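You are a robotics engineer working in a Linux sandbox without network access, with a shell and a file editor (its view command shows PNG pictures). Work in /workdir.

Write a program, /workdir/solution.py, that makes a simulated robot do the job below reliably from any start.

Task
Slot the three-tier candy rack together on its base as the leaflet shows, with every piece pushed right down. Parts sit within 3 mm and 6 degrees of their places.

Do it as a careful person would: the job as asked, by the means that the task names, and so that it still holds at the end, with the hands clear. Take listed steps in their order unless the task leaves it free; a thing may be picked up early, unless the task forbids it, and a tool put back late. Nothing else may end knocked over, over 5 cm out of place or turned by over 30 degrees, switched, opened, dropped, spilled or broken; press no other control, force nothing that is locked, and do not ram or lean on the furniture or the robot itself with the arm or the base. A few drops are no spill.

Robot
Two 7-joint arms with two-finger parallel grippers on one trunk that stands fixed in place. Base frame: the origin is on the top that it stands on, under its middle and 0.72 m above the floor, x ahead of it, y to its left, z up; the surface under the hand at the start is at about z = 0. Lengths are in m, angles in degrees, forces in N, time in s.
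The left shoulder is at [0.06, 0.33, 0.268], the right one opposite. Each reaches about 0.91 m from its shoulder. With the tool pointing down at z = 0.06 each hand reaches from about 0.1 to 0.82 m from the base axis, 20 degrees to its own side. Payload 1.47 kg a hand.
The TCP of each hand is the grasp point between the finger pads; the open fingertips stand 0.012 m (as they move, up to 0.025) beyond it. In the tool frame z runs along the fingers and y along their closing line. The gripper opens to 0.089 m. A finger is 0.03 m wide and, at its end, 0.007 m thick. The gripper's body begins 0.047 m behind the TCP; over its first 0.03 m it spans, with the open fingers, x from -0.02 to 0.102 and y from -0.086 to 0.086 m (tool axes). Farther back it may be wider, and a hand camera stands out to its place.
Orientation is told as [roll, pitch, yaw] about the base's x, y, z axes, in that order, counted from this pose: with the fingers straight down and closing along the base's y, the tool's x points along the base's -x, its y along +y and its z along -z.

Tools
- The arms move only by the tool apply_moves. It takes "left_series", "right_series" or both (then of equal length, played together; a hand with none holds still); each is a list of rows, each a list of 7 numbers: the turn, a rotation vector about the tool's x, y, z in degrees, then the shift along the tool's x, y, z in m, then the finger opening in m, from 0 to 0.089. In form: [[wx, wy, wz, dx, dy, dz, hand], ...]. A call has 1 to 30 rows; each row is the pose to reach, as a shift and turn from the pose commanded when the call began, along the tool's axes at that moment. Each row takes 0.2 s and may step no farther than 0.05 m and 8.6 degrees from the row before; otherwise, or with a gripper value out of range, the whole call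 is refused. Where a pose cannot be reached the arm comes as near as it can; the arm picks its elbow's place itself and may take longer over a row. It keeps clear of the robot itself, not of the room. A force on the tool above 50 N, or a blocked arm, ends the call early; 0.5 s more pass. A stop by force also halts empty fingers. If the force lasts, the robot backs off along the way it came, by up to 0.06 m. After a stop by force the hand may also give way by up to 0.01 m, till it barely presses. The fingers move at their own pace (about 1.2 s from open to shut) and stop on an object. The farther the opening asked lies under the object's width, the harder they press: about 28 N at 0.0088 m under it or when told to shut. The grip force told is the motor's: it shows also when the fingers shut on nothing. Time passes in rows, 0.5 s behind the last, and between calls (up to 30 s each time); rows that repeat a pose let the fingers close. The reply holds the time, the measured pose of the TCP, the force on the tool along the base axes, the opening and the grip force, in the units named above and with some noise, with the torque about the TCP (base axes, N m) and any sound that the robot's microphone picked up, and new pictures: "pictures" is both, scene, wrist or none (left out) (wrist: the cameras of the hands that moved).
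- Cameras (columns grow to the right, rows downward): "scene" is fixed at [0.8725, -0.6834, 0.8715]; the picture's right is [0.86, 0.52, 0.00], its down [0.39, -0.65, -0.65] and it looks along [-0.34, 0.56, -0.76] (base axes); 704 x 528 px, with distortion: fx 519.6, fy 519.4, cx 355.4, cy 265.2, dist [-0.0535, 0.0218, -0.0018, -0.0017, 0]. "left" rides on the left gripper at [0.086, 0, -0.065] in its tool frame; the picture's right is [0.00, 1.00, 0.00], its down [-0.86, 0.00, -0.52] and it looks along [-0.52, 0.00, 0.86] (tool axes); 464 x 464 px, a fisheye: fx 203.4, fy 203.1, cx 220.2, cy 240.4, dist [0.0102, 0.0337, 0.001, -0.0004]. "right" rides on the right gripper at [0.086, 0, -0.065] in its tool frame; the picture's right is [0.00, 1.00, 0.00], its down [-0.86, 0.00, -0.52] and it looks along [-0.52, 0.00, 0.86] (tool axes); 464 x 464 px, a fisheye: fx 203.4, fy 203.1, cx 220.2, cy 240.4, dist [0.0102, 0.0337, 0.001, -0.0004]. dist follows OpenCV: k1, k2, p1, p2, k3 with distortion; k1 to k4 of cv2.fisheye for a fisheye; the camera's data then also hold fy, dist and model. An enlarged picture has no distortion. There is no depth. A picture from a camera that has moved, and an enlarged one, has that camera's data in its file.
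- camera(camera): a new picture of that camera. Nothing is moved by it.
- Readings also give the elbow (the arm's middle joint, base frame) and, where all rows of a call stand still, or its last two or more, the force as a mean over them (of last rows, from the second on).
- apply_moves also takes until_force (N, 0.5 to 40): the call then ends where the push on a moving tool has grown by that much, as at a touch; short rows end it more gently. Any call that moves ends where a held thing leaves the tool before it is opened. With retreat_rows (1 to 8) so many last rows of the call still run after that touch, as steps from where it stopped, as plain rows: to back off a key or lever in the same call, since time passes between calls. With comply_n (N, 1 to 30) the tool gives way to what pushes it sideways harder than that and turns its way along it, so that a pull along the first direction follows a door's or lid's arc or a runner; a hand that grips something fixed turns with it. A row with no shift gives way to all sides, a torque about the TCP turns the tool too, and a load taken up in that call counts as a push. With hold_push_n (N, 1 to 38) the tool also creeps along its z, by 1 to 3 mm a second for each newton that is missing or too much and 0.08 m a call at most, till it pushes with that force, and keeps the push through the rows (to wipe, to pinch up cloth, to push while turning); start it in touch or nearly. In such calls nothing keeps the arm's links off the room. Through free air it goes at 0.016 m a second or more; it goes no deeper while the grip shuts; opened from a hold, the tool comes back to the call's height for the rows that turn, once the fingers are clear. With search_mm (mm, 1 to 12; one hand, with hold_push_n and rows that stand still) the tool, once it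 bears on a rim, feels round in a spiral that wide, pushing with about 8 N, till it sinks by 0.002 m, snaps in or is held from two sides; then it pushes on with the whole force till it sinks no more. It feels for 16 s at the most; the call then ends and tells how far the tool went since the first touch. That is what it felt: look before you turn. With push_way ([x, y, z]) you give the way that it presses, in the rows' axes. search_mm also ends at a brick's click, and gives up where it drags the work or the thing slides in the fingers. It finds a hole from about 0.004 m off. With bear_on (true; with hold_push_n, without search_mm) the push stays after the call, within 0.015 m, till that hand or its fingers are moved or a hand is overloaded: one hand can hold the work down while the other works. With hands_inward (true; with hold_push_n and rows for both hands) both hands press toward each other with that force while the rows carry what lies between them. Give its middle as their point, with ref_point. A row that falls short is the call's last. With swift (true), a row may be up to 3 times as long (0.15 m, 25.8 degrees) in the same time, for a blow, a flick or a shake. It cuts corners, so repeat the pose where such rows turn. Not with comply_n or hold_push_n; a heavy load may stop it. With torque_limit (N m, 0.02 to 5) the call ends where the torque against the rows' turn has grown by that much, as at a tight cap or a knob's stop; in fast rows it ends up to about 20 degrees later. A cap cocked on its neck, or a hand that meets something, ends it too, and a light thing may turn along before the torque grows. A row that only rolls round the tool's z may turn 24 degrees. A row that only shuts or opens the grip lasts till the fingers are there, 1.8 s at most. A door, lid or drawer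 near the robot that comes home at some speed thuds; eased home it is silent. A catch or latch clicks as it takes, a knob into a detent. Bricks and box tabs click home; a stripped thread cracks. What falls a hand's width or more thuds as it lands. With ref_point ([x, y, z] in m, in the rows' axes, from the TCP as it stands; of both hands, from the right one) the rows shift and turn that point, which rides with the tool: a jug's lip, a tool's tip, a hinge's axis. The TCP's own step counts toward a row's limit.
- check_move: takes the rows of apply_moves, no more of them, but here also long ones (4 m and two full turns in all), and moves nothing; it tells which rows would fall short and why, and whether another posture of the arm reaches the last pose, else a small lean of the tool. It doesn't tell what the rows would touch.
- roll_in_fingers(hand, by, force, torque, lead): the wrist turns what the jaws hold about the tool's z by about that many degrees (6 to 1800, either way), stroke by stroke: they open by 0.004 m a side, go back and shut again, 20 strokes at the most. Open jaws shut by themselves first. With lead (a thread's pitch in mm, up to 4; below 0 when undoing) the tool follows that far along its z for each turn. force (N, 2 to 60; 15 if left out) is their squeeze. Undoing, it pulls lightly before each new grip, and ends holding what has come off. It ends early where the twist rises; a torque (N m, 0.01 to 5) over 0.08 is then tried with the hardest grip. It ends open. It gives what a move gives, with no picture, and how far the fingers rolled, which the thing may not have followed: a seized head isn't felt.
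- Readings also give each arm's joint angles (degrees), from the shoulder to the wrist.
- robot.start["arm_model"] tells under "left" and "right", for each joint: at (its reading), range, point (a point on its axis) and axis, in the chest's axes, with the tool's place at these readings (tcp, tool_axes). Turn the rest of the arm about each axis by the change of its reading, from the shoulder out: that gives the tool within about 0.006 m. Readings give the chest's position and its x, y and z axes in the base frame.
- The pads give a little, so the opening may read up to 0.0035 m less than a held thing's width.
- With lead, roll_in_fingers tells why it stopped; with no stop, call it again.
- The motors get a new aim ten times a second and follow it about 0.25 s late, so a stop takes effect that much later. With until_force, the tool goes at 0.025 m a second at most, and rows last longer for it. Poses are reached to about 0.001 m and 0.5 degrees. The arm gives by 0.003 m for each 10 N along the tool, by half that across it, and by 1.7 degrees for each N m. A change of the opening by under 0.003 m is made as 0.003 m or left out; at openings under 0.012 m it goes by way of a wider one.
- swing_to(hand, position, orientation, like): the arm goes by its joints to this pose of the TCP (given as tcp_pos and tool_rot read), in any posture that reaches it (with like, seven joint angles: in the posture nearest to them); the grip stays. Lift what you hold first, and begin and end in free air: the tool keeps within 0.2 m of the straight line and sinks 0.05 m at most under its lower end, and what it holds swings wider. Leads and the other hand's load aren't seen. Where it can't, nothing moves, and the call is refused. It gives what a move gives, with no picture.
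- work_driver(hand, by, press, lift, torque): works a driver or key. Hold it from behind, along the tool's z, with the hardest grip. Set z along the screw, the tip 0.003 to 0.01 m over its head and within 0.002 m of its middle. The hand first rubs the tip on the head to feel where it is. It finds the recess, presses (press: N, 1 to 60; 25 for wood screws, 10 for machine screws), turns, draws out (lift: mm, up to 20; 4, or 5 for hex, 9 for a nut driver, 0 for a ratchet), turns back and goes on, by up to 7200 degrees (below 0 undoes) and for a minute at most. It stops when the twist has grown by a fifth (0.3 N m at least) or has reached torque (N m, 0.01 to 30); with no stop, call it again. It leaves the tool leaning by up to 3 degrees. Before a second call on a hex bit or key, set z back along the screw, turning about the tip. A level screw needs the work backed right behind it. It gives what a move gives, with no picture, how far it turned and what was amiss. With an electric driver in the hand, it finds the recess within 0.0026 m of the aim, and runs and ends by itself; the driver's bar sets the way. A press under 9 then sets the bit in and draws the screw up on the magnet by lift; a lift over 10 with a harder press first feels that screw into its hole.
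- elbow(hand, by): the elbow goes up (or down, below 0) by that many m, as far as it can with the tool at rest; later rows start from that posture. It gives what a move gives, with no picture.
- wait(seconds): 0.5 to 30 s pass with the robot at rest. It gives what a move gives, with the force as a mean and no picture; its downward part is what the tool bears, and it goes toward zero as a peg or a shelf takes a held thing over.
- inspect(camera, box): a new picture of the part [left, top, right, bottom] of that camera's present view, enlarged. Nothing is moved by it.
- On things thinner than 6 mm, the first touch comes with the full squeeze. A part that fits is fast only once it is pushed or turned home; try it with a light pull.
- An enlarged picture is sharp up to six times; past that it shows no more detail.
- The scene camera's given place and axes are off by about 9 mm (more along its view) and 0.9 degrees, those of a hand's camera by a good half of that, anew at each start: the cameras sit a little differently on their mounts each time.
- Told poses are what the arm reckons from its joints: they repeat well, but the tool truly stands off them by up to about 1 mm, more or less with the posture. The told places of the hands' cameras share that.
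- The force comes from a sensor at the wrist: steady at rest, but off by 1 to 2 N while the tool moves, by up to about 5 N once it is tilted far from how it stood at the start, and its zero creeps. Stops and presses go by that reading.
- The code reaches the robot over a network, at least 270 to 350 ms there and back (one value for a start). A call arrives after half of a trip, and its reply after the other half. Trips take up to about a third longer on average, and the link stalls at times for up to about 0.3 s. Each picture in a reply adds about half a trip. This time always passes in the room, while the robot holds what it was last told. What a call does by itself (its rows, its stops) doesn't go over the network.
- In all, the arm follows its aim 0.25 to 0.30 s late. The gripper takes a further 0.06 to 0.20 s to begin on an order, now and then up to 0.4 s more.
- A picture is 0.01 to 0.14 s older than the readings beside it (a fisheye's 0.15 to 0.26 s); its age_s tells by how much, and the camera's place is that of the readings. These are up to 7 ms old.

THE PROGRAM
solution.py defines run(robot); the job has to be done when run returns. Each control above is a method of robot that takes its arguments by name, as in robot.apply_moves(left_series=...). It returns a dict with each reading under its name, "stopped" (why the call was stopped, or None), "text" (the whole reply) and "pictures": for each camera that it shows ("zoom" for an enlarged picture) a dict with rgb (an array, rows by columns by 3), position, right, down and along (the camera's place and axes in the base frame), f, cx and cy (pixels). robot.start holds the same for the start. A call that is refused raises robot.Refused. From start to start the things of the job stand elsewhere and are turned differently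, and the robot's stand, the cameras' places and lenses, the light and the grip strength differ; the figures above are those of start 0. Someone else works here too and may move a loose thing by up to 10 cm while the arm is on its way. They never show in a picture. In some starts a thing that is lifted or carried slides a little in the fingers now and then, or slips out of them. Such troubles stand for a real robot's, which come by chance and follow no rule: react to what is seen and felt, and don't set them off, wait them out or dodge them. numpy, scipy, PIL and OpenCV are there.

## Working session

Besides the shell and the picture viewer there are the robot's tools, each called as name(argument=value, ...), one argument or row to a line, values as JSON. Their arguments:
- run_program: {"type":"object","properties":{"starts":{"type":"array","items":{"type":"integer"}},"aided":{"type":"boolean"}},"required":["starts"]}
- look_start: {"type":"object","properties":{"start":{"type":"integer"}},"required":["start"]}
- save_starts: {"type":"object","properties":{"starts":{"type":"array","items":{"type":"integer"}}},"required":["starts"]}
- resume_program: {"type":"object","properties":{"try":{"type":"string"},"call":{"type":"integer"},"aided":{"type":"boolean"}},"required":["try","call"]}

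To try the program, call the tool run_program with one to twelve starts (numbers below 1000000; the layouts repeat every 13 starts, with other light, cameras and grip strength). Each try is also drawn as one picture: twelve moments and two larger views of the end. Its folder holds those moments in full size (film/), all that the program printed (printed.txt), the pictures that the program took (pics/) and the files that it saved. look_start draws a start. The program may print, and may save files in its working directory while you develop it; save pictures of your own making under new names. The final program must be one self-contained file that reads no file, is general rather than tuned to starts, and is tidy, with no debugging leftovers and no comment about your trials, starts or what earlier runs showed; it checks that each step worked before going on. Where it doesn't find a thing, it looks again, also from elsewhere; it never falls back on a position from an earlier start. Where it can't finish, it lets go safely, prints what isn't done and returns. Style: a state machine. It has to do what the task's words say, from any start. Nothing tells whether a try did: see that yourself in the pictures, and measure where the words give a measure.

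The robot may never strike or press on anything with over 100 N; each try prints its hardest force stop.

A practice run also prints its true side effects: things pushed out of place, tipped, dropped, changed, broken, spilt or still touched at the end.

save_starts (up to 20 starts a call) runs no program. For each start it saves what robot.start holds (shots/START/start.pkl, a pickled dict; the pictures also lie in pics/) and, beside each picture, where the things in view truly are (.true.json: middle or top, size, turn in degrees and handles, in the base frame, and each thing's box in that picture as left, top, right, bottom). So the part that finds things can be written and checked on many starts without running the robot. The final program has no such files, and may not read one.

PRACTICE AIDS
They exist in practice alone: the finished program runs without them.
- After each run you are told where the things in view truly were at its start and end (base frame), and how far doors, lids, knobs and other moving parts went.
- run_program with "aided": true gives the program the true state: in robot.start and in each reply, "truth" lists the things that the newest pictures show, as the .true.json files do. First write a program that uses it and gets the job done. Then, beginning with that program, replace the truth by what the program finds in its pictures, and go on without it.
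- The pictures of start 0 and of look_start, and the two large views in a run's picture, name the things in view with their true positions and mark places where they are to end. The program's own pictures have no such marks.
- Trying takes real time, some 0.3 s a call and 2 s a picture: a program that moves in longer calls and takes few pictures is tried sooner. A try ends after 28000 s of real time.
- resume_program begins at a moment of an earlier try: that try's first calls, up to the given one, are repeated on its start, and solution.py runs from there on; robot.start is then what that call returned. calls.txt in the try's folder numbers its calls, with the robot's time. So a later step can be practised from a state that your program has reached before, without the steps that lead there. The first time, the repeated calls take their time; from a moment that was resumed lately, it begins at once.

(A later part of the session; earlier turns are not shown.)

```bash
cd /workdir/dev; cat p3_arm.py; cat p4_kit.py
```

```text
# ---------------------------------------------------------------- cameras and arms

class Trouble(Exception):
    """Something that the present step cannot put right."""


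def enlarge(robot, camera, view, points, widest=1.0):
    """A new, enlarged picture round some points, from the camera that took `view` and has not moved since."""
    pixels = view.pixels_of(points)
    size = np.array(view.image.shape[1::-1])
    half = size / 2 * np.clip(((np.ptp(pixels, axis=0) + 12) / size).max(), 1 / 6, widest)
    middle = np.clip((pixels.min(0) + pixels.max(0)) / 2, half, size - half)
    reply = robot.inspect(camera=camera, box=[int(v) for v in (*middle - half, *middle + half)])
    close = View(reply["pictures"]["zoom"])
    turn = inverse(view.told) @ close.told
    turn[:3, 3] = 0
    close.pose, close.hiders = view.pose @ turn, list(view.hiders)
    return close


class Kinematics:
    """One arm's chain, to choose postures with the elbow up and the joints well inside their ranges."""

    FREE_JOINTS = [0, 1, 3, 4, 5, 6]

    def __init__(self, start, hand, origin):
        model = start["arm_model"][hand]
        chest = np.eye(4)
        chest[:3, :3], chest[:3, 3] = np.transpose(start["chest axes"]), start["chest position"]
        chest = inverse(origin) @ chest
        self.ahead = heading(chest)
        self.zero = np.array(model["at"], float)
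        self.points = carry(chest, model["point"])
        self.axes = np.array([unit(chest[:3, :3] @ axis) for axis in model["axis"]])
        self.tip = frame(carry(chest, model["tcp"]))
        self.tip[:3, :3] = Rotation.from_matrix(chest[:3, :3] @ np.transpose(model["tool_axes"])).as_matrix()
        self.shoulder = self.points[0]
        self.sense = np.sign(self.axes[0, 2])

    def forward(self, joints):
        pose, points, axes = np.eye(4), [], []
        for point, axis, angle in zip(self.points, self.axes, joints - self.zero):
            points.append(carry(pose, point))
            axes.append(pose[:3, :3] @ axis)
            turn = nudge([0, 0, 0, *axis * angle])
            turn[:3, 3] = point - turn[:3, :3] @ point
            pose = pose @ turn
        return pose @ self.tip, np.array(points), np.array(axes)

    def bearing(self, position):
        return np.degrees(np.arctan2(*(position - self.shoulder)[1::-1]))

    def solve(self, target, near=None):
        """Joint angles for a tool pose, continuing from `near` if given; None if it is out of reach."""
        bearing = self.bearing(target[:3, 3])
        first, last = self.sense * wrap(bearing - self.ahead), self.sense * wrap(bearing - heading(target))
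        joints = np.array([first, 10, 0, 110, 0, 60, last] if near is None else near, float)
        for _ in range(40):
            pose, points, axes = self.forward(joints)
            turn = Rotation.from_matrix(target[:3, :3] @ pose[:3, :3].T).as_rotvec()
            miss = np.r_[target[:3, 3] - pose[:3, 3], 0.3 * turn]
            if np.linalg.norm(miss) < 1e-4:
                return joints if near is not None else wrap(joints)
            slopes = np.vstack([np.cross(axes, pose[:3, 3] - points).T, 0.3 * axes.T])[:, self.FREE_JOINTS]
            step = np.linalg.solve(slopes.T @ slopes + 1e-5 * np.eye(6), slopes.T @ miss)
            joints[self.FREE_JOINTS] += np.degrees(step * min(1, 0.4 / np.abs(step).max()))
        return None

    def strain(self, poses):
        """How awkward a run of tool poses is; infinite where the arm cannot follow it."""
        joints, worst = None, 0.0
        for pose in poses:
            joints = self.solve(pose, joints)
            if joints is None or not 30 < joints[3] < 177 or abs(joints[6]) > 165 or abs(joints[4]) > 150:
                return np.inf
            excess = np.array([abs(joints[6]) - 135, joints[3] - 170, 55 - joints[3]])
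            worst = max(worst, np.sum(np.maximum(excess / 10, 0) ** 2))
        return worst


class Arm:
    """One arm: its readings, the pose last commanded (`aim`) and its camera's mount.

    Poses are given in the jig's frame; `origin` is where this arm reckons that frame to be.
    """

    def __init__(self, robot, hand):
        self.robot, self.hand = robot, hand
        self.origin, self.mount = np.eye(4), CAMERA_MOUNT
        self.chain = Kinematics(robot.start, hand, self.origin)
        self.read(robot.start)
        self.aim, self.opening = self.pose, min(self.gap, 0.089)
        self.calibrated = self.parked = False

    def rebase(self, jig):
        """Go on in the frame that has this pose in the present one."""
        self.origin = self.origin @ jig
        self.aim, self.pose = inverse(jig) @ self.aim, inverse(jig) @ self.pose
        self.chain = Kinematics(self.robot.start, self.hand, self.origin)

    def read(self, reply):
        roll, pitch, yaw = reply[self.hand + "_tool_rot"]
        self.pose = inverse(self.origin) @ frame(reply[self.hand + "_tcp_pos"], yaw, pitch, roll) @ POINTING_DOWN
        self.force = reply[self.hand + "_force"] @ self.origin[:3, :3]
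        self.gap, self.squeeze = reply[self.hand + "_finger_gap"], reply[self.hand + "_gripper_force"]
        self.stopped = reply.get("stopped")
        self.reply = reply

    def move(self, *legs, opening=None, look=False, **guards):
        """Go through legs of (pose, metres a row). With `look`, come to rest and return the camera's view."""
        self.parked = False
        self.opening = self.opening if opening is None else opening
        poses = [self.aim]
        for pose, step in legs:
            start, change = poses[-1], as_nudge(inverse(poses[-1]) @ pose)
            count = int(np.ceil(max(np.linalg.norm(change[:3]) * MM / step, np.linalg.norm(change[3:]) / 8, 0.01)))
            poses += [between(start, pose, (k + 1) / count) for k in range(count)]
        poses = poses[1:] + poses[-1:] * (2 * look if legs else 1)
        while poses:
            part, poses = poses[:30], poses[30:]
            changes = [as_nudge(inverse(self.aim) @ pose) for pose in part]
            rows = [[*map(float, c[3:]), *map(float, c[:3] * MM), float(self.opening)] for c in changes]
            self.read(self.robot.apply_moves(**{self.hand + "_series": rows}, **guards,
                                             pictures="wrist" if look and not poses else "none"))
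            miss = as_nudge(inverse(part[-1]) @ self.pose)
            astray = np.linalg.norm(miss[:3]) > 8 or np.linalg.norm(miss[3:]) > 4
            self.aim = self.pose if self.stopped or astray or "comply_n" in guards else part[-1]
            if self.stopped:
                return self.move(look=True) if look else None
            if astray and not guards:
                raise Trouble(f"the {self.hand} arm cannot follow its path")
        return self.view(self.reply["pictures"][self.hand]) if look else None

    def swing(self, pose):
        """Go to a pose by the joints, into a posture with the elbow up."""
        joints = self.chain.solve(pose)
        if joints is None:
            raise Trouble(f"a pose is out of the {self.hand} arm's reach")
        told = self.origin @ pose @ POINTING_DOWN
        angles = Rotation.from_matrix(told[:3, :3]).as_euler("xyz", degrees=True)
        self.parked = False
        self.read(self.robot.swing_to(hand=self.hand, position=told[:3, 3].tolist(),
                                      orientation=angles.tolist(), like=joints.tolist()))
        self.aim = self.pose if self.stopped else pose
        if self.stopped:
            raise Trouble(f"the {self.hand} arm met something on its way")

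    def rise(self, height):
        if self.aim[2, 3] < height - 0.005:
            self.move((self.within_reach(at_height(self.aim, height)), 0.045))

    def within_reach(self, pose):
        """The pose, drawn towards the shoulder as far as the arm needs."""
        inward = unit((self.chain.shoulder - pose[:3, 3]) * [1, 1, 0])
        for distance in np.arange(0, 0.2, 0.01):
            candidate = moved(pose, *inward * distance)
            joints = self.chain.solve(candidate)
            if joints is not None and joints[3] > 38:
                return candidate
        return pose

    def view(self, picture):
        """The hand camera's picture, placed by the tool's pose and the calibrated mount."""
        view = View(picture)
        view.tool = inverse(self.origin) @ view.told @ inverse(CAMERA_MOUNT)
        view.tool[:3, 3] = self.pose[:3, 3]
        view.pose = view.tool @ self.mount
        view.hiders = [(pose, boxes[1:]) for pose, boxes in hand_solids(view.tool, self.gap)]
        return view

    def solids(self):
        return hand_solids(self.pose, self.gap)

    def lookout(self, eye, target):
        """The tool's pose that puts the camera at `eye` with `target` in plain sight beside the fingers."""
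        outward = frame(yaw=self.chain.bearing(target))[:3, 0]
        return pointing(eye, target - eye, outward) @ frame(pitch=13) @ frame(-CAMERA_MOUNT[:3, 3])


# ---------------------------------------------------------------- the kit and how it is gripped (mm)

class Grip:
    """A way to hold a piece; `pose` is the tool's in the piece's frame.

    A final grip can set the piece into the rack. A flush one ends at the far face of a piece that lies flat.
    """

    def __init__(self, pose, width, margin, cost, final, flush):
        self.pose, self.cost, self.final, self.flush = pose, cost, final, flush
        self.width, self.opening = width * MM, (width + 2 * margin) * MM


def grips(width, closing, places, cost=0.0, tilts=(0,), margin=8.0, final=False, flush=False):
    """Grips with the camera to either side; a place is where the fingertips come and the way they point."""
    made = []
    for (tips, along), tilt, side in itertools.product(places, sorted({*tilts, *-np.array(tilts)}), (1, -1)):
        way = nudge([0, 0, 0, *closing * tilt])[:3, :3] @ along
        pose = pointing((np.array(tips) - along * 14 * abs(np.sin(tilt * DEG))) * MM, way, np.cross(side * closing, way))
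        made.append(Grip(advanced(pose, -fingertip(width * MM)), width, margin,
                         cost + abs(tilt) / 10 + abs(tips[0]) / 40, final, flush))
    return made


def edge_grips(width, closing, thickness, places, cost=0.0, margin=7.0):
    """Grips across an upright board's edges, from either face."""
    return grips(width, closing, [((x, side * (thickness / 2 - 0.5), z), side * EY) for x, z in places for side in (1, -1)],
                 cost, margin=margin, flush=True)


def side_grips():
    tiers = list(zip(TIER_X, TIER_Z))
    return (grips(9, EY, [((x, 0, z - 14), -EZ) for x, z in tiers], tilts=(0, 20), final=True)
            + grips(9, EY, [((8, 0, 22), EZ), ((-86, 0, 50), EX), ((88, 0, 20), -EX)], tilts=(0, 20, 40))
            + edge_grips(30, EX, 9, [(x, z + 17.5) for x, z in tiers], margin=4)
            + edge_grips(30, EX, 9, [(x, -17.5) for x in FEET_X], cost=2))


def shelf_grips():
    def across(depth, **options):
        return grips(55, EY, [((x, 0, -depth), -EZ) for x in (0, -45, 45)], tilts=(0, 10, 20), final=True, **options)

    faces = [((x, side * 8, -4.5), -side * EY) for x in (-60, 0, 60) for side in (1, -1)]
    faces += [((side * 100, 0, -4.5), -side * EX) for side in (1, -1)]
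    return (across(16) + across(8.5, cost=1, flush=True) + across(8.5, cost=2, flush=True, margin=3)
            + grips(SHELF_THICKNESS, EZ, faces, tilts=(0, 30)))


def panel_grips(height, depth):
    faces = [((x, 0, 22), EZ) for x in (-60, 0, 60)] + [((side * 98, 0, height / 2 + 6), -side * EX) for side in (1, -1)]
    across = edge_grips(height, EZ, 6, [(x, height / 2) for x in range(-75, 76, 25)]) if height < 80 else []
    return (grips(6, EY, [((x, 0, height - depth), -EZ) for x in (0, -45, 45)], tilts=(0, 20), final=True)
            + grips(6, EY, faces, tilts=(0, 20, 40)) + across
            + edge_grips(15, EX, 6, [(-112.5, -5.5), (112.5, -5.5)], cost=3, margin=1.2))


def divider_grips():
    made = grips(6, EY, [((x, 0, 6), -EZ) for x in (0, -10, 10)], tilts=(0, 15, 30, 45), final=True)
    made += grips(6, EY, [((0, 0, 3), EZ), ((-13, 0, 12), EX), ((13, 0, 12), -EX)], tilts=(0, 30))
    for margin, cost in ((7, 0), (2.5, 1)):
        made += edge_grips(52, EX, 6, [(0, 9)], cost, margin) + edge_grips(52, EX, 6, [(0, -2), (0, 20)], cost + 1, margin)
        made += edge_grips(26, EZ, 6, [(-29.5, 13), (29.5, 13)], cost + 2, margin)
        made += edge_grips(34, EZ, 6, [(x, 9) for x in (0, -10, 10)], cost, margin)
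    return made


class Kind:
    """Where the jig keeps one kind of piece, how it can be gripped and how deep it goes into its slots."""

    def __init__(self, stock, ways, entry, reversible=True):
        self.stock, self.grips, self.entry, self.reversible = stock, ways, entry * MM, reversible

    @functools.cache
    def partners(self, grip):
        """The final grips with which the other hand can take over a piece that is held with this one."""
        giver = [solid for back in (0, 0.03) for solid in hand_solids(advanced(grip.pose, -back), grip.opening)]
        return [other for other in self.grips if other.final and not other.flush and all(
            clearance(hand_solids(advanced(other.pose, -back), other.opening), giver) > 2.5 * MM for back in (0, 0.03))]


class Piece:
    """A piece of the rack: where it belongs and where it was last seen, both in the jig's frame.

    `passes` tells of an edge that it has to pass closely on its way down: that edge's height, and how far
    the piece is held towards the front above and below it.
    """

    def __init__(self, name, kind, shape, goal, passes=None):
        self.name, self.kind, self.shape, self.goal = name, kind, shape, goal
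        self.passes = None if passes is None else np.array(passes) * MM
        self.pose = None
        self.done = self.loose = self.lost = False
        self.tries = 0

    def solids(self):
        return self.shape.at(self.pose)

    def middle(self):
        return carry(self.pose, self.shape.middle)

    def goals(self):
        return (self.goal, self.goal @ HALF_TURN)[:1 + self.kind.reversible]


def kit():
    """The pieces in the leaflet's order."""
    sides = Kind([spot(x, -300, -1, -90) for x in (-130, -78)], side_grips(), FOOT_DEPTH, reversible=False)
    shelves = Kind([spot(x, 300, 4, 90) for x in (-49, 36, 121)], shelf_grips(), TAB_HEIGHT)
    lips = Kind([spot(x, -300, BOARD_Z, 90) for x in (130, 78, 26)], panel_grips(LIP_HEIGHT, 14), NOTCH_DEPTH)
    header = Kind([spot(-26, -300, BOARD_Z, 90)], panel_grips(HEADER_HEIGHT, 28), NOTCH_DEPTH)
    dividers = Kind([spot(-130, 208 + 46 * k, -5) for k in range(5)], divider_grips(), DIVIDER_TAB)
    tops = [z + SHELF_THICKNESS for z in TIER_Z]
    panels = [spot(x, 0, z - NOTCH_DEPTH, 90) for x, z in zip(NOTCH_X, NOTCH_Z)]
    backs = [z - NOTCH_DEPTH + height for z, height in zip(NOTCH_Z[1:], (LIP_HEIGHT, LIP_HEIGHT, HEADER_HEIGHT))]
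    lanes = [(0, -LANE_Y), (0, LANE_Y), (1, -LANE_Y), (1, LANE_Y), (2, 0)]
    pieces = [Piece(name, sides, SIDE, spot(0, y, 0)) for name, y in (("left side", SIDE_Y), ("right side", -SIDE_Y))]
    pieces += [Piece(f"shelf {k + 1}", shelves, shape, spot(TIER_X[k], 0, tops[k], 90))
               for k, shape in enumerate((SHELF, SHELF, TOP_SHELF))]
    pieces += [Piece(f"lip {k + 1}", lips, LIP, panels[k], (tops[k], 2, -1)) for k in range(3)]
    pieces += [Piece("header", header, HEADER, panels[3], (tops[2], -2, 1))]
    pieces += [Piece(f"divider {k + 1}", dividers, DIVIDER, spot(TIER_X[tier], y, tops[tier]), (backs[tier], 3, 0))
               for k, (tier, y) in enumerate(lanes)]
    for kind in (sides, shelves, lips, header, dividers):
        for piece, pose in zip([p for p in pieces if p.kind is kind], kind.stock):
            piece.pose = pose
    return pieces
```

```bash
cd /workdir/dev; cat p4_job.py; cat dbg_run.py
```

```text
# ---------------------------------------------------------------- the kit on its jig

def spot(x, y, z, yaw=0.0):
    """A pose in the jig's frame from millimetres."""
    return frame(np.array([x, y, z]) * MM, yaw)


class Kind:
    """How one kind of piece is stored, gripped and entered. Lengths are in mm."""

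    def __init__(self, stock, width, opening, grip_height, entry, tilts=(0,), reversible=True):
        self.stock = stock
        self.width, self.opening = width * MM, opening * MM
        self.entry, self.reversible = entry * MM, reversible
        self.grips = [(tool(np.array([-1.2 * tilt * way, 0, grip_height + 0.2 * tilt]) * MM, yaw, tilt), tilt / 10)
                      for yaw, way in ((180, 1), (0, -1)) for tilt in tilts]


class Piece:
    """A piece of the rack: where it belongs and where it was last seen, both in the jig's frame."""

    def __init__(self, name, kind, shape, goal, passes=None):
        self.name, self.kind, self.shape, self.goal, self.passes = name, kind, shape, goal, passes
        self.pose = None
        self.done = False
        self.tries = 0


def kit():
    """The pieces in the leaflet's order, and the places where the jig keeps them."""
    sides = Kind([spot(x, -300, -1, -90) for x in (-130, -78)], 9, 25, 85, FOOT_DEPTH, reversible=False)
    shelves = Kind([spot(x, 300, 4, 90) for x in (-49, 36, 121)], 55, 70, 5, TAB_HEIGHT, tilts=(0, 10, 20))
    lips = Kind([spot(x, -300, -15, 90) for x in (130, 78, 26)], 6, 22, 85, NOTCH_DEPTH)
    header = Kind([spot(-26, -300, -15, 90)], 6, 22, 108, NOTCH_DEPTH)
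    dividers = Kind([spot(-130, 208 + 46 * k, -5) for k in range(5)], 6, 22, 30, DIVIDER_TAB)
    tops = [z + SHELF_THICKNESS for z in TIER_Z]
    pieces = [Piece(name, sides, SIDE, spot(0, y, 0)) for name, y in (("left side", SIDE_Y), ("right side", -SIDE_Y))]
    pieces += [Piece(f"shelf {k + 1}", shelves, shape, spot(TIER_X[k], 0, tops[k], 90))
               for k, shape in enumerate((SHELF, SHELF, TOP_SHELF))]
    pieces += [Piece(f"lip {k + 1}", lips, LIP, spot(NOTCH_X[k], 0, NOTCH_Z[k] - NOTCH_DEPTH, 90), (tops[k], 1))
               for k in range(3)]
    pieces += [Piece("header", header, HEADER, spot(NOTCH_X[3], 0, NOTCH_Z[3] - NOTCH_DEPTH, 90), (tops[2], -1))]
    lanes = [(0, -LANE_Y), (0, LANE_Y), (1, -LANE_Y), (1, LANE_Y), (2, 0)]
    pieces += [Piece(f"divider {k + 1}", dividers, DIVIDER, spot(TIER_X[tier], y, tops[tier]))
               for k, (tier, y) in enumerate(lanes)]
    for kind in (sides, shelves, lips, header, dividers):
        for piece, pose in zip([p for p in pieces if p.kind is kind], kind.stock):
            piece.pose = pose
    return pieces


# ---------------------------------------------------------------- the job

HALF_TURN = frame(yaw=180)
TRAVEL_HEIGHT = 0.25
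PARK_HEIGHT = 0.33
LOOK_RISE = 0.07
STANDING = (3, 3, 1, 0.5, 0.5, 2)


def top_of(shape, pose):
    return carry(pose, shape.points)[:, 2].max()


def bottom_of(shape, pose):
    return carry(pose, shape.boxes.reshape(-1, 3))[:, 2].min() - 3 * MM


class Job:
    """The state machine: each state does one step, checks it and returns the state to go on with."""

    def __init__(self, robot):
        self.robot = robot
        self.arms = [Arm(robot, hand) for hand in ("right", "left")]
        self.scene = View(robot.start["pictures"]["scene"])
        self.pieces = kit()
        self.piece = self.arm = self.grip = None
        self.slip, self.drift = np.zeros(6), np.eye(4)

    def run(self):
        state = self.survey
        while state is not None:
            try:
                state = state()
            except (Trouble, self.robot.Refused) as trouble:
                print(f"Stopped: {trouble}")
                state = self.give_up if state not in (self.give_up, self.finish) else None
        missing = [piece.name for piece in self.pieces if not piece.done]
        print("Not done: " + ", ".join(missing) if missing else "The rack is assembled.")

    # ------------------------------------------------------------ helpers

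    @property
    def hold(self):
        """The held piece's pose in the tool's frame."""
        return nudge(self.slip) @ inverse(self.grip)

    def park(self, arm):
        if not arm.parked:
            bearing = arm.chain.ahead + (35 if arm.hand == "left" else -35)
            arm.rise(PARK_HEIGHT)
            place = carry(frame(arm.chain.shoulder * [1, 1, 0], bearing), (0.38, 0, PARK_HEIGHT))
            arm.swing(tool(place, bearing + 180))
            arm.parked = True

    def take_over(self, arm):
        """Make this the working arm, with the other one out of its way."""
        for other in self.arms:
            if other is not arm:
                self.park(other)
        self.arm = arm

    def overlook(self, points):
        """An enlarged picture of these points from the scene camera."""
        view = enlarge(self.robot, "scene", self.scene, points)
        view.hiders = [arm.bulk() for arm in self.arms]
        return view

    def others(self, piece):
        """The pieces that can hide this one."""
        return [(np.eye(4), BASE.boxes)] + [(p.pose, p.shape.boxes) for p in self.pieces if p is not piece]

    def match(self, views, pose, spread=STANDING, **options):
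        return Match(views, self.piece.shape, pose, spread, self.others(self.piece), **options)

    def carry_height(self, piece):
        """The tool's height at which the held piece clears everything between it and its place."""
        start, end = piece.pose[:2, 3], piece.goal[:2, 3]
        way = start + np.linspace(0, 1, 20)[:, None] * (end - start)
        near = [p for p in self.pieces if p is not piece and np.linalg.norm(way - p.pose[:2, 3], axis=1).min() < 0.25]
        top = max([0.03] + [top_of(p.shape, p.pose) for p in near])
        return top + 0.025 + (piece.goal @ inverse(self.hold))[2, 3] - bottom_of(piece.shape, piece.goal)

    def plan(self, piece):
        """Choose the arm, the grip and the way round that strain the joints least."""
        options = []
        goals = (piece.goal, piece.goal @ HALF_TURN)[:1 + piece.kind.reversible]
        for arm, goal, (grip, cost) in itertools.product(self.arms, goals, piece.kind.grips):
            turn = abs(wrap(heading(goal) - heading(piece.pose)))
            if (goal @ grip)[0, 0] < -0.5:
                cost += 1 if piece.shape is SIDE else np.inf
            start, end = piece.pose @ grip, goal @ grip
            high = moved(end, z=0.1)
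            cost += arm.chain.strain([moved(start, z=LOOK_RISE), start, between(start, high, 0.5), high, end])
            cost += 14 * np.linalg.norm((start[:3, 3] - arm.chain.shoulder)[:2]) + turn / 90 + 0.5 * (arm is not self.arm)
            options.append((cost + 0.1 * (grip is not self.grip), arm, grip, goal))
        cost, arm, self.grip, piece.goal = min(options, key=lambda option: option[0])
        if cost == np.inf:
            raise Trouble(f"the {piece.name} is out of reach")
        return arm

    def holding(self):
        return abs(self.arm.gap - self.piece.kind.width) < 0.0035 and self.arm.squeeze > 8

    def measure(self, wrist):
        """Measure how the piece sits in the fingers (`slip`) and how the arm is off against the rack (`drift`)."""
        piece, grip, mount = self.piece, inverse(self.grip), self.arm.mount
        pose = wrist.tool @ self.hold
        scene = self.overlook(carry(pose, piece.shape.points))
        others = self.others(piece)
        rack = [Sighting(wrist, shape, lambda x, place=place: inverse(wrist.tool @ nudge(x[6:]) @ mount) @ place,
                         others + [(pose, piece.shape.boxes)])
                for shape, place in [(BASE, np.eye(4))] + [(p.shape, p.pose) for p in self.pieces if p.done]]
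        held = [Sighting(wrist, piece.shape, lambda x: inverse(mount) @ nudge(x[:6]) @ grip, others),
                Sighting(scene, piece.shape,
                         lambda x: inverse(scene.pose) @ wrist.tool @ nudge(x[6:]) @ nudge(x[:6]) @ grip, others)]
        arm_spread, slip_spread = (1, 1, 1, 0.2, 0.2, 0.2), (5, 1, 5, 0.5, 5, 0.5)
        x, _ = fit(rack, np.r_[self.slip, np.zeros(6)], (0,) * 6 + arm_spread)
        x = best_on_grid(held, x, {0: (9, 1.5), 2: (9, 1.5), 4: (8, 1)}, 2.0)
        x = best_on_grid(held, x, {1: (2, 0.4), 5: (1, 0.33)}, 1.0)
        x = best_on_grid(held, x, {0: (2, 0.5), 2: (2, 0.5), 4: (1, 0.33)}, 1.0)
        x, errors = fit(rack + held, x, slip_spread + arm_spread, (3, 2, 1.5, 1.5), np.zeros(12))
        self.slip, self.drift = x[:6], wrist.tool @ nudge(x[6:]) @ inverse(wrist.tool)
        self.last = (rack, held, x, errors)
        return support(held, x)

    def tool_for(self, x=0.0, z=0.0):
        """The tool's pose that holds the piece this far from its place."""
        return inverse(self.drift) @ moved(self.piece.goal, x=x, z=z) @ inverse(self.hold)

    def lift_above_seat(self):
        return (self.drift @ self.arm.pose @ self.hold)[2, 3] - self.piece.goal[2, 3]

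    def retry(self, state, reason):
        self.piece.tries += 1
        print(f"{self.piece.name}: {reason}")
        if self.piece.tries > 4:
            raise Trouble(f"the {self.piece.name} would not go into place")
        return state

    # ------------------------------------------------------------ states

    def survey(self):
        """Find the base, first in the pictures at hand and then from above the table."""
        pictures = self.robot.start["pictures"]
        views = [arm.view(pictures[arm.hand]) for arm in self.arms] + [self.scene]
        lookouts = [(arm, x) for x in (0.35, 0.5) for arm in self.arms]
        while views or lookouts:
            if views:
                view = views.pop(0)
            else:
                arm, x = lookouts.pop(0)
                self.take_over(arm)
                arm.rise(PARK_HEIGHT)
                arm.swing(tool((x, arm.chain.shoulder[1] / 3, PARK_HEIGHT), 180))
                view = arm.move(look=True)
            guesses = scan(view, BASE, frame((0.5, 0, 0.03)), 0.4, range(0, 360, 4), cell=3 * MM)
            best = max((Match([view], BASE, pose, (10, 10, 15, 1, 1, 3)) for pose in guesses),
                       key=lambda found: found.support + found.slots)
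            if best.support > 0.87 and best.slots > 0.87 and best.seen > 0.8:
                for arm in self.arms:
                    arm.rebase(frame(best.pose[:3, 3], heading(best.pose)))
                return self.calibrate
        raise Trouble("the base is not to be seen")

    def calibrate(self):
        """Look at the bare base from five poses to learn one hand camera's mount and the base's exact pose."""
        arm = next(arm for arm in self.arms if not arm.calibrated)
        self.take_over(arm)
        centre = frame(yaw=arm.chain.bearing(np.zeros(3)))
        poses = [arm.within_reach(centre @ tool(position, 180 + turn, tilt)) for position, turn, tilt in (
            ((-0.04, -0.15, 0.24), -45, 0), ((0, 0, 0.14), -90, 0), ((-0.09, 0, 0.14), 0, 20),
            ((0, 0, 0.14), 90, 0), ((-0.04, 0.15, 0.24), 45, 0))]
        arm.rise(PARK_HEIGHT)
        arm.swing(moved(poses[0], z=0.03))
        views = [arm.move((pose, 0.04), opening=0.025, look=True) for pose in poses]
        guesses = scan(views[1], BASE, np.eye(4), 0.05, [*range(-4, 5, 2), *range(176, 185, 2)], count=2)
        quality, mount, jig = max((hand_eye(views, guess) for guess in guesses), key=lambda result: result[0])
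        if quality < 0.85:
            raise Trouble("the base cannot be measured")
        arm.mount, arm.calibrated = mount, True
        for other in self.arms:
            if other is arm or not other.calibrated:
                other.rebase(jig)
        return self.register if all(arm.calibrated for arm in self.arms) else self.calibrate

    def register(self):
        """Find the base in the scene camera's enlarged picture, which places that camera in the jig's frame."""
        for arm in self.arms:
            self.park(arm)
        self.scene.pose = inverse(self.arms[0].origin) @ self.scene.told
        view = self.overlook(BASE.points * 1.2)
        found = max((Match([view], BASE, guess, (10, 10, 20, 1.5, 1.5, 2), self.others(None)[1:], reaches=(12, 8, 4, 2, 1.5))
                     for guess in scan(view, BASE, np.eye(4), 0.08, range(-3, 4), count=3)),
                    key=lambda found: found.support + found.slots)
        if found.support < 0.5:
            raise Trouble("the scene camera does not show the base")
        self.scene.pose = inverse(found.pose) @ self.scene.pose
        return self.choose

    def choose(self):
        self.piece = next((piece for piece in self.pieces if not piece.done), None)
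        return self.find if self.piece else self.finish

    def find(self):
        """Look down on where the piece should be and pick it out among those of its kind."""
        piece = self.piece
        self.take_over(self.plan(piece))
        arm = self.arm
        arm.rise(TRAVEL_HEIGHT)
        arm.swing(arm.within_reach(at_height(piece.pose @ self.grip, TRAVEL_HEIGHT)))
        overview = arm.move(opening=piece.kind.opening, look=True)
        for twin in [p for p in self.pieces if p.kind is piece.kind and not p.done]:
            piece.pose, twin.pose = twin.pose, piece.pose
            found = self.match([overview], piece.pose)
            if self.convincing(found):
                piece.pose = found.pose
                return self.approach
            piece.pose, twin.pose = twin.pose, piece.pose
        return self.retry(self.find, "not seen")

    def convincing(self, found):
        if found.shape in (SHELF, TOP_SHELF):
            rival = Match([s.view for s in found.sightings], TOP_SHELF if found.shape is SHELF else SHELF, found.pose,
                          STANDING, self.others(self.piece))
            return found.support > 0.7 and found.slots > max(0.6, rival.slots)
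        return found.support > 0.4

    def approach(self):
        """Come close above the piece and measure it again."""
        piece, arm = self.piece, self.arm
        if self.plan(piece) is not arm:
            return self.find
        above = moved(piece.pose @ self.grip, z=LOOK_RISE)
        if abs(wrap(heading(above) - heading(arm.aim))) > 60:
            return self.find
        view = arm.move((arm.within_reach(at_height(above, arm.aim[2, 3])), 0.04), (above, 0.04), look=True)
        found = self.match([view], piece.pose, (3, 3, 0.5, 0.2, 0.2, 2))
        if not self.convincing(found):
            return self.retry(self.find, "not where it was")
        piece.pose = frame(found.pose[:3, 3], heading(found.pose))
        return self.grasp

    def grasp(self):
        """Lower the open fingers round the piece, shut them and check that they hold it."""
        piece, arm = self.piece, self.arm
        target = piece.pose @ self.grip
        above = moved(target, z=LOOK_RISE)
        arm.move((moved(target, z=0.05), 0.01), (target, 0.005), until_force=7)
        if arm.stopped:
            arm.move((at_height(arm.aim, above[2, 3]), 0.02))
            return self.retry(self.find, "the fingers met something")
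        arm.move(opening=max(0.0, piece.kind.width - 0.015))
        if not self.holding():
            arm.move(opening=piece.kind.opening)
            arm.move((above, 0.02))
            return self.retry(self.find, "the fingers missed it")
        self.slip, self.drift = np.zeros(6), np.eye(4)
        return self.transport

    def transport(self):
        """Lift the piece out and carry it over its place."""
        piece, arm = self.piece, self.arm
        height = self.carry_height(piece)
        up = arm.within_reach(at_height(arm.aim, height))
        view = arm.move((moved(arm.aim, z=0.04), 0.013), (up, 0.03), (up, 0.03),
                        (arm.within_reach(at_height(self.tool_for(), height)), 0.035), look=True)
        if not self.holding():
            raise Trouble(f"the {piece.name} slipped out of the fingers")
        self.measure(view)
        return self.align

    def align(self):
        """Hold the piece just above its slots and measure it there until it is in line."""
        piece, arm = self.piece, self.arm
        aside, lift = 0.0, piece.kind.entry
        if piece.passes:
            aside, lift = 2 * MM * piece.passes[1], piece.passes[0] * MM - piece.goal[2, 3]
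        for _ in range(4):
            hover = self.tool_for(aside, lift + 0.01)
            level = arm.within_reach(at_height(hover, max(hover[2, 3], arm.aim[2, 3])))
            clear = at_height(hover, min(level[2, 3], hover[2, 3] + 0.06))
            view = arm.move((level, 0.01), (clear, 0.025), (between(clear, hover, 0.7), 0.02), (hover, 0.01), look=True)
            if not self.holding():
                raise Trouble(f"the {piece.name} slipped out of the fingers")
            self.measure(view)
            error = as_nudge(inverse(hover) @ self.tool_for(aside, lift + 0.01))
            if np.abs(error).max() < 1.5:
                break
        return self.insert

    def insert(self):
        """Lower the piece into its slots, giving way sideways, until it stands on its seat."""
        piece, arm = self.piece, self.arm
        aside, lift = 0.0, piece.kind.entry
        if piece.passes:
            aside, lift = 2 * MM * piece.passes[1], piece.passes[0] * MM - piece.goal[2, 3] - 0.004
            arm.move((self.tool_for(aside, lift + 0.012), 0.004), (self.tool_for(aside, lift), 0.004), until_force=6)
            aside = -1.0 * MM * piece.passes[1]
        else:
            lift += 0.006
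        if not arm.stopped:
            arm.move((self.tool_for(aside, lift), 0.004))
            arm.move((self.tool_for(aside, -0.005), 0.0022), until_force=10, comply_n=1.5)
        lift = self.lift_above_seat()
        if lift > 0.0025:
            arm.move((moved(arm.aim, z=0.01), 0.005))
            return self.retry(self.align, f"it stops {lift / MM:.0f} mm above its seat")
        return self.release

    def release(self):
        """Let go, draw back and check in the picture that the piece sits in its place."""
        piece, arm = self.piece, self.arm
        arm.move(opening=piece.kind.width + 0.012)
        arm.aim = arm.pose
        view = arm.move((moved(arm.aim, z=0.03), 0.015), (moved(arm.aim, z=LOOK_RISE), 0.03), look=True)
        found = self.match([view, self.overlook(carry(piece.goal, piece.shape.points))], piece.goal, (3, 3, 3, 1, 1, 1))
        piece.pose, piece.done = piece.goal, True
        return self.choose

    def give_up(self):
        return self.finish

    def finish(self):
        for arm in self.arms:
            self.park(arm)
        self.overlook(np.vstack([carry(p.goal, p.shape.points) for p in self.pieces]))


def run(robot):
    Job(robot).run()


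# ======== debugging wrapper (not part of the final program)
import pickle, time, traceback, sys
np.set_printoptions(precision=1,suppress=True,linewidth=200)
class Proxy:
    def __init__(s,robot):
        s._r=robot; s.Refused=robot.Refused; s.log=[]; s.truth=robot.start.get('truth'); s.clock=0; s.tag=''
        s.start={k:v for k,v in robot.start.items() if k!='truth'}; s.log.append(('start','',{},dict(robot.start)))
    def __getattr__(s,name):
        f=getattr(s._r,name)
        def call(**kw):
            try: rep=f(**kw)
            except s.Refused as e: note('   REFUSED',name,s.tag,str(e)[:200],loud=True); raise
            s.log.append((name,s.tag,kw,dict(rep))); s.truth=rep.get('truth',s.truth); s.clock=rep.get('clock',s.clock)
            odd=[l for l in rep['text'].split('\n') if any(w in l for w in('sound','heard','out of reach','thud','microphone','left the tool','short by'))]
            if odd and name!='check_move': note('   TEXT',len(s.log)-1,s.tag,odd[0][:150],loud=True)
            if HOOK[0]: HOOK[0]()
            return {k:v for k,v in rep.items() if k!='truth'}
        return call
NOTES=[]; HOOK=[None]
def note(*a,loud=False):
    t=' '.join(str(x) for x in a); NOTES.append(t)
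    if loud: print(t)
def true_jig(truth):
    b=[t for t in truth if t['name']=='candy rack base'][0]; psi=round((b['yaw']-90)/45)*45
    return frame((0.535,-0.055,0.029)) if psi==0 else frame((0.4812,0.0066,0.029),psi)
TNAME={'side':'side','two-slot shelf':'shelf','one-slot shelf':'shelf','lip':'lip','header':'header','divider':'divider'}
def centre_of(shape): return np.array({'side':(0,0,55),'lip':(0,0,37.5),'header':(0,0,56),'divider':(0,0,9)}.get(shape.name,(0,0,-4.5)))*MM
def run(robot):
    px=Proxy(robot); job=Job(px); T=true_jig(px.truth) if px.truth else None; states=[]; known=[dict(t) for t in px.truth or []]; last=[None]; measures=[]
    def nearest(shape,pose):
        if T is None: return None,None
        c=carry(pose,centre_of(shape)); ts=[t for t in px.truth or [] if TNAME[shape.name] in t['name']]
        if not ts: return None,None
        t=min(ts,key=lambda t:np.linalg.norm(carry(inverse(T),t['centre'])-c)); return t,(carry(inverse(T),t['centre'])-c)
    def hook():
        if not px.truth: return
        p=job.piece; st=px.tag.split(' ')[0]
        if p is not None and st in('transport','align','insert'):
            rep=px.log[-1][3]; h=job.arm.hand
            if h+'_tcp_pos' in rep:
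                tl=toolpose(rep,h); t,d=nearest(p.shape,inverse(T)@tl@job.hold)
                if t:
                    cur=np.r_[carry(inverse(tl),t['centre'])/MM,t['tilt']]
                    if last[0] is None or last[0][0] is not p: last[0]=(p,np.r_[carry(job.hold,centre_of(p.shape))/MM,0])
                    if (np.abs(cur-last[0][1])[:3].max()>2.6 or abs(cur[3]-last[0][1][3])>2.5): note('   SLIP',len(px.log)-1,px.tag,px.clock,last[0][1],'->',cur,'gap',rep[h+'_finger_gap'],loud=True); last[0]=(p,cur)
        elif st in('find','approach','calibrate','survey','register','grasp'):
            last[0]=None
            for t in px.truth:
                ks=[k for k in known if k['name']==t['name']]; d=min([np.linalg.norm(np.array(k['centre'])-t['centre']) for k in ks] or [0])
                done=any(q.done and TNAME[q.shape.name] in t['name'] and np.linalg.norm(carry(T@q.goal,centre_of(q.shape))-t['centre'])<0.0025 for q in job.pieces)
                if d>0.003 and not done: note('   MOVED',len(px.log)-1,px.tag,px.clock,t['name'],'to jig',carry(inverse(T),t['centre'])/MM,round(t['yaw']-heading(T)),t['tilt'],'by',round(d*1000),loud=True)
                if d>0.003 or not ks: known.append(dict(t))
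    HOOK[0]=hook
    def toolpose(r,h):
        a=r[h+'_tool_rot']; return frame(r[h+'_tcp_pos'],a[2],a[1],a[0])@POINTING_DOWN
    def snapshot():
        p,a=job.piece,job.arm
        return dict(piece=job.pieces.index(p) if p else None,hand=a.hand if a else None,slip=job.slip.copy(),drift=job.drift,grip=job.grip,scene=job.scene.pose,
                    poses=[q.pose for q in job.pieces],goals=[q.goal for q in job.pieces],done=[q.done for q in job.pieces],cal={x.hand:(x.mount,x.origin) for x in job.arms})
    def wrapstate(name):
        f=getattr(job,name)
        def g():
            px.tag=name+' '+(job.piece.name if job.piece else ''); n0=len(px.log); t0=time.process_time()
            try: return f()
            finally:
                p,a=job.piece,job.arm; msg=''
                if a is not None:
                    if name=='calibrate': msg='%s mount %s'%(a.hand,as_nudge(inverse(CAMERA_MOUNT)@a.mount).round(2).tolist())+(' jig err %s'%as_nudge(inverse(T)@a.origin).round(2).tolist() if T is not None else '')
                    elif p is not None and name in('find','approach'): msg='%s %s %.1f grip %s'%(a.hand[0],p.pose[:3,3]/MM,heading(p.pose),[i for i,g in enumerate(p.kind.grips) if g[0] is job.grip])
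                    elif p is not None and name in('grasp','transport','align','insert'):
                        msg='at %s F %s'%(as_nudge(inverse(p.goal)@job.drift@a.pose@job.hold),a.force)
                        t,d=nearest(p.shape,job.drift@a.pose@job.hold)
                        if t: msg+=' true-est %s tilt %s'%(p.goal[:3,:3].T@d/MM,t['tilt'])
                    elif p is not None and name=='release' and T is not None:
                        t,d=nearest(p.shape,p.goal)
                        if t: msg='true err %s tilt %s'%(d/MM,t['tilt'])
                note(n0,px.tag,px.clock,msg,'cpu %.1f'%(time.process_time()-t0))
                states.append(dict(name=name,n0=n0,n1=len(px.log),**snapshot()))
        setattr(job,name,g)
    for n in STATES:
        if hasattr(job,n): wrapstate(n)
    m0=job.measure
    def measure(*a,**k):
        measures.append(dict(n=len(px.log)-1,**snapshot())); r=m0(*a,**k); rack,held,x,e=job.last
        note('      measure',len(px.log)-1,'slip',x[:6],'drift',x[6:],'err',e[:6],'sup',' '.join('%.2f/%d'%(s.support(x),len(s.points)) for s in held),'rack %.2f'%support(rack,x)); return r
    job.measure=measure
    M0=Match.__init__
    def minit(s,*a,**k):
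        M0(s,*a,**k)
        if px.tag.split(' ')[0] not in('survey','calibrate','search'): note('      match',s.shape.name,s.change,'err',s.errors,'sup %.2f slots %.2f seen %.2f'%(s.support,s.slots,s.seen))
    Match.__init__=minit
    try: job.run()
    except Exception: traceback.print_exc(file=sys.stdout)
    finally:
        Match.__init__=M0
        pickle.dump((px.log,states,measures),open('log.pkl','wb')); open('notes.txt','w').write('\n'.join(NOTES)+'\n')
STATES='survey calibrate register choose find search approach grasp transport align insert release check press regrip inspect give_up finish'.split()
```

```bash
cd /workdir/dev; cat replay.py; cat dbg.py; cat t14.py; cat e7.py; ls /workdir /workdir/runs 2>/dev/null | head -40
```

```text
# offline helpers: rebuild views from a debug log
for f in 'p1_model p2_vision p3_arm p4_job dbg'.split(): exec(open('/workdir/dev/%s.py'%f).read())
class FakeRobot:
    class Refused(Exception): pass
    def __init__(s,start): s.start=start; s.next=None
    def inspect(s,**k): return s.next
def load(path): return pickle.load(open('/workdir/runs/'+path+'/log.pkl','rb'))
def job_at(log,snap,n):
    job=Job(FakeRobot(log[0][3]))
    for a in job.arms:
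        a.rebase(snap['cal'][a.hand][1]); a.mount=snap['cal'][a.hand][0]
        a.read([l[3] for l in log[:n+1] if a.hand+'_tcp_pos' in l[3]][-1]); a.aim=a.pose
        if a.hand==snap['hand']: job.arm=a
    for p,a,b,c in zip(job.pieces,snap['poses'],snap['goals'],snap['done']): p.pose,p.goal,p.done=a,b,c
    job.piece=job.pieces[snap['piece']] if snap['piece'] is not None else None
    job.slip,job.drift,job.grip,job.scene.pose=snap['slip'].copy(),snap['drift'],snap['grip'],snap['scene']
    return job
def state_at(states,n): return [s for s in states if s['n0']<=n<s['n1']][-1]
def wrist_at(job,log,n):
    h=[h for h in log[n][3]['pictures'] if h in('left','right')][0]; a=[a for a in job.arms if a.hand==h][0]; a.read(log[n][3]); return a.view(log[n][3]['pictures'][h])
def zoom_at(job,log,n):
    job.robot.next=log[n][3]; return job.overlook(BASE.points)
def remeasure(log,m):
    job=job_at(log,m,m['n']); w=wrist_at(job,log,m['n']); job.robot.next=log[m['n']+1][3]; job.measure(w); return job
def shots(run):
    out={}
    for k,d in pickle.load(open('/workdir/runs/%s/shots.pkl'%run,'rb')).items():
        v=View.__new__(View); v.__dict__=d; out[k]=v
    return out
import pickle, glob, sys, time
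from PIL import Image, ImageDraw
np.set_printoptions(precision=2,suppress=True,linewidth=170)
def mont(ims,cols,out='/tmp/m.png'):
    ims=[i if isinstance(i,Image.Image) else Image.fromarray(i) for i in ims]
    w=max(i.width for i in ims); h=max(i.height for i in ims)
    W=Image.new('RGB',(w*cols,h*((len(ims)+cols-1)//cols)))
    for j,i in enumerate(ims): W.paste(i,(w*(j%cols),h*(j//cols)))
    W.save(out)
def draw(ss,x,k=2,crop=None,text=''):
    v=ss[0].view
    im=Image.fromarray(cv2.resize(v.data['rgb'],None,fx=k,fy=k,interpolation=cv2.INTER_CUBIC)); d=ImageDraw.Draw(im)
    for s in ss:
        if s.view is not v: continue
        s.choose(x); s.search(1.5)
        if not len(s.points): continue
        ok=(s.weight>0.15*s.share)&(np.abs(s.misses(x))<0.8)
        for p,o in zip((s.pixels+.5)*k-.5,ok): d.rectangle([p[0]-.4,p[1]-.4,p[0]+.6,p[1]+.6],fill=(0,255,255) if o else (255,0,0))
    if crop: im=im.crop([c*k for c in crop])
    ImageDraw.Draw(im).text((3,3),text,fill='yellow')
    return im
def toolpose(r,h):
    a=r[h+'_tool_rot']; return tool(r[h+'_tcp_pos'],0)*1 if 0 else frame(r[h+'_tcp_pos'],a[2],a[1],a[0])@POINTING_DOWN
def load8(path='../runs/008_start0/log.pkl'):
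    L=pickle.load(open(path,'rb')); out=[]; st={}
    for t,r in L:
        st.update({k:v for k,v in r.items() if k!='pictures'})
        if r.get('pictures'):
            h,p=list(r['pictures'].items())[0]; v=View(p); v.tag=t; v.hand=h; v.tool=toolpose(st,h); v.gap=st[h+'_finger_gap']; v.hiders=[(v.tool,gripper_boxes(v.gap))]; v.truth=st.get('truth'); out.append(v)
    return out
MOUNT=np.eye(4); _a=np.radians(31.2)
MOUNT[:3,:3]=np.array([[0,1,0],[-np.cos(_a),0,-np.sin(_a)],[-np.sin(_a),0,np.cos(_a)]]).T; MOUNT[:3,3]=(0.086,0,-0.065)
def P(u,v,z,yaw): return frame((u*MM,v*MM,z*MM),yaw)
def load8c():
    V=load8(); cal=pickle.load(open('cal8.pkl','rb')); J0=frame((0.535,-0.055,0.029))
    for v in V:
        x,off=cal[v.hand]; v.told[:3,3]-=off; v.pose=v.told@nudge(x[:6]); v.J=J0@nudge(x[6:]); v.tool=v.told@inverse(MOUNT); v.hiders=[(v.tool,gripper_boxes(v.gap))]
    return V
def wire(im,view,pose,boxes,k=1,col='red'):
    d=ImageDraw.Draw(im)
    for b in boxes:
        for ax in range(3):
            for i in (0,1):
                for j in (0,1):
                    o=[a for a in range(3) if a!=ax]; p=np.zeros((12,3)); p[:,ax]=np.linspace(b[0,ax],b[1,ax],12); p[:,o[0]]=b[i,o[0]]; p[:,o[1]]=b[j,o[1]]
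                    q=carry(inverse(view.pose)@pose,p)
                    if (q[:,2]>0.005).all(): d.line([tuple(x) for x in (view.project(q)+.5)*k-.5],fill=col)
    return im
def big(view,k=1): return Image.fromarray(cv2.resize(view.data['rgb'],None,fx=k,fy=k,interpolation=cv2.INTER_CUBIC))
def ortho(v,z,xr,yr,s=2.0,st=20):
    X,Y=np.meshgrid(np.arange(*xr,1/s),np.arange(*yr,1/s)); P=np.dstack([X,Y,0*X+z])*MM
    im=Image.fromarray(cv2.remap(v.data['rgb'],v.project(carry(inverse(v.pose),P)).astype(np.float32),None,cv2.INTER_CUBIC)); d=ImageDraw.Draw(im)
    for t in range(-1000,1000,st):
        x=(t-xr[0])*s; y=(t-yr[0])*s
        d.text((x+2,2),str(t),fill='blue'); d.text((2,y),str(t),fill='blue')
        for t2 in range(-1000,1000,st): y2=(t2-yr[0])*s; d.rectangle([x-1,y2-1,x,y2],fill='blue')
    return im
exec(open('replay.py').read())
log,states,ms=load(sys.argv[1]); ims=[]
for n in map(int,sys.argv[2:]):
    m=[m for m in ms if m['n'] in(n,n-1)][0]; job=remeasure(log,m); rack,held,x,e=job.last
    print(job.piece.name,x)
    ims+=[draw(held[:1]+rack,x,1.6),draw(held[1:],x,1.4)]
mont(ims,2)

def axes_pose(p,z,x):
    z=unit(z); x=unit(np.array(x,float)-z*(z@np.array(x,float))); T=np.eye(4); T[:3,:3]=np.array([x,np.cross(z,x),z]).T; T[:3,3]=p; return T
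def experiment(job,px):
    R,L=job.arms; lf=[t for t in px.truth if 'leaflet' in t['name']]
    normal=bool(lf) and lf[0]['tilt']<10; A=abs(heading(R.origin))<10
    out={}
    def shot(tag,v): out[tag]=v; v.slopes={}
    if A:
        W=inverse(R.origin); cam=job.scene.pose; p=carry(W,(0.5,-0.2,0.3)); ray=unit(p-cam[:3,3]); down=unit(cam[:3,1]-ray*(ray@cam[:3,1]))
        for name,x in (('x',ray),('y',np.cross(ray,down))):
            best=min((axes_pose(p,down,s*x) for s in (1,-1)),key=lambda T:R.chain.strain([T]))
            R.swing(best)
            for g in ((0.089,0.06,0.03,0.006) if name=='x' else (0.03,)):
                R.move(opening=g); v=job.overlook(carry(R.pose,[(0,0,0.03),(0,0,-0.12),(0,0.09,0),(0,-0.09,0),(0.1,0,0)])); shot((name,g),v); v.tool=R.pose; v.gap=R.gap
            v=job.overlook(carry(R.pose,[(0,0,0.03),(0,0,-0.35),(0,0.09,0),(0,-0.09,0),(0.1,0,0)])); shot((name,'far'),v); v.tool=R.pose; v.gap=R.gap
    elif normal:
        W=inverse(R.origin)
        for tag,(pa,za,xa,oa),(pb,zb,xb) in (
            ('lip',((0.05,0,0),(0,-1,-1),(1,0,0),0.075),((0,-0.02,0.047),(0,1,-1),(-1,0,0))),
            ('div',((0,0,0),(0,-1,-1),(0,1,-1),0.052),((0,0,0.027),(0,1,-1),(1,0,0)))):
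            c=np.array([0.40,0,0.30]); a=W@axes_pose(c+pa,za,xa); b=W@axes_pose(c+np.array(pb)*[1,1,0]+(0,-0.015,0.015),zb,xb)
            print(tag,L.chain.solve(a),R.chain.solve(b))
            try:
                L.swing(a); L.move(opening=oa); R.swing(b@frame((0,0,-0.09))); R.move(opening=0.022)
                print(px._r.check_move(right_series=[[0,0,0,0,0,0.09,0.022]])['text'][:400])
                R.move((b,0.01),until_force=5); print('miss',as_nudge(inverse(b)@R.pose),R.stopped,R.force)
            except (Trouble,px.Refused) as e: print('trouble',e)
            shot(tag,job.overlook(carry(a,[(0.15,0.15,0.15),(-0.15,-0.15,-0.15),(0.15,-0.15,0.15),(-0.15,0.15,-0.15)])))
            R.move((R.aim@frame((0,0,-0.1)),0.02)); job.park(R); job.park(L)
    else:
        k=0
        for pos,yaw,tilt in (((-0.15,0.0,0.3),90,-25),((0.1,0.0,0.3),90,-25),((0.1,0.1,0.15),100,-35),((-0.12,0.08,0.15),80,-35)):
            T=tool(pos,yaw+180,-tilt) if 0 else frame(pos,yaw)@frame(pitch=tilt)@POINTING_DOWN
            T=L.within_reach(T); print(pos,L.chain.solve(T))
            try: L.swing(T); shot(k,L.move(look=True))
            except (Trouble,px.Refused) as e: print('trouble',e)
            k+=1
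        job.park(L)
        shot('scene',job.overlook([(-0.45,0.25,0),(0.15,0.25,0),(-0.45,0.75,0.3),(0.15,0.75,0.3),(-0.3,0.25,0.35),(0.1,0.7,0)]))
        shot('close',job.overlook([(-0.2,0.2,0),(0.15,0.2,0),(-0.2,0.45,0.0),(0.15,0.45,0.0)]))
    pickle.dump({k:v.__dict__ for k,v in out.items()},open('shots.pkl','wb'))
_reg=Job.register
def register(self):
    _reg(self); experiment(self,self.robot); return None
Job.register=register
/workdir:
dev
mont.py
pics
runs
shots
solution.py
start0

/workdir/runs:
002_start1
003_start1
004_start0
005_start0
006_start0
008_start0
009_start0
010_start1
010_start2
010_start3
010_start4
010_start5
010_start6
011_start1
011_start3
012_start1
012_start3
013_start0
013_start10
013_start11
013_start12
013_start13
013_start14
013_start2
013_start4
013_start5
013_start6
013_start7
013_start9
014_start0
```

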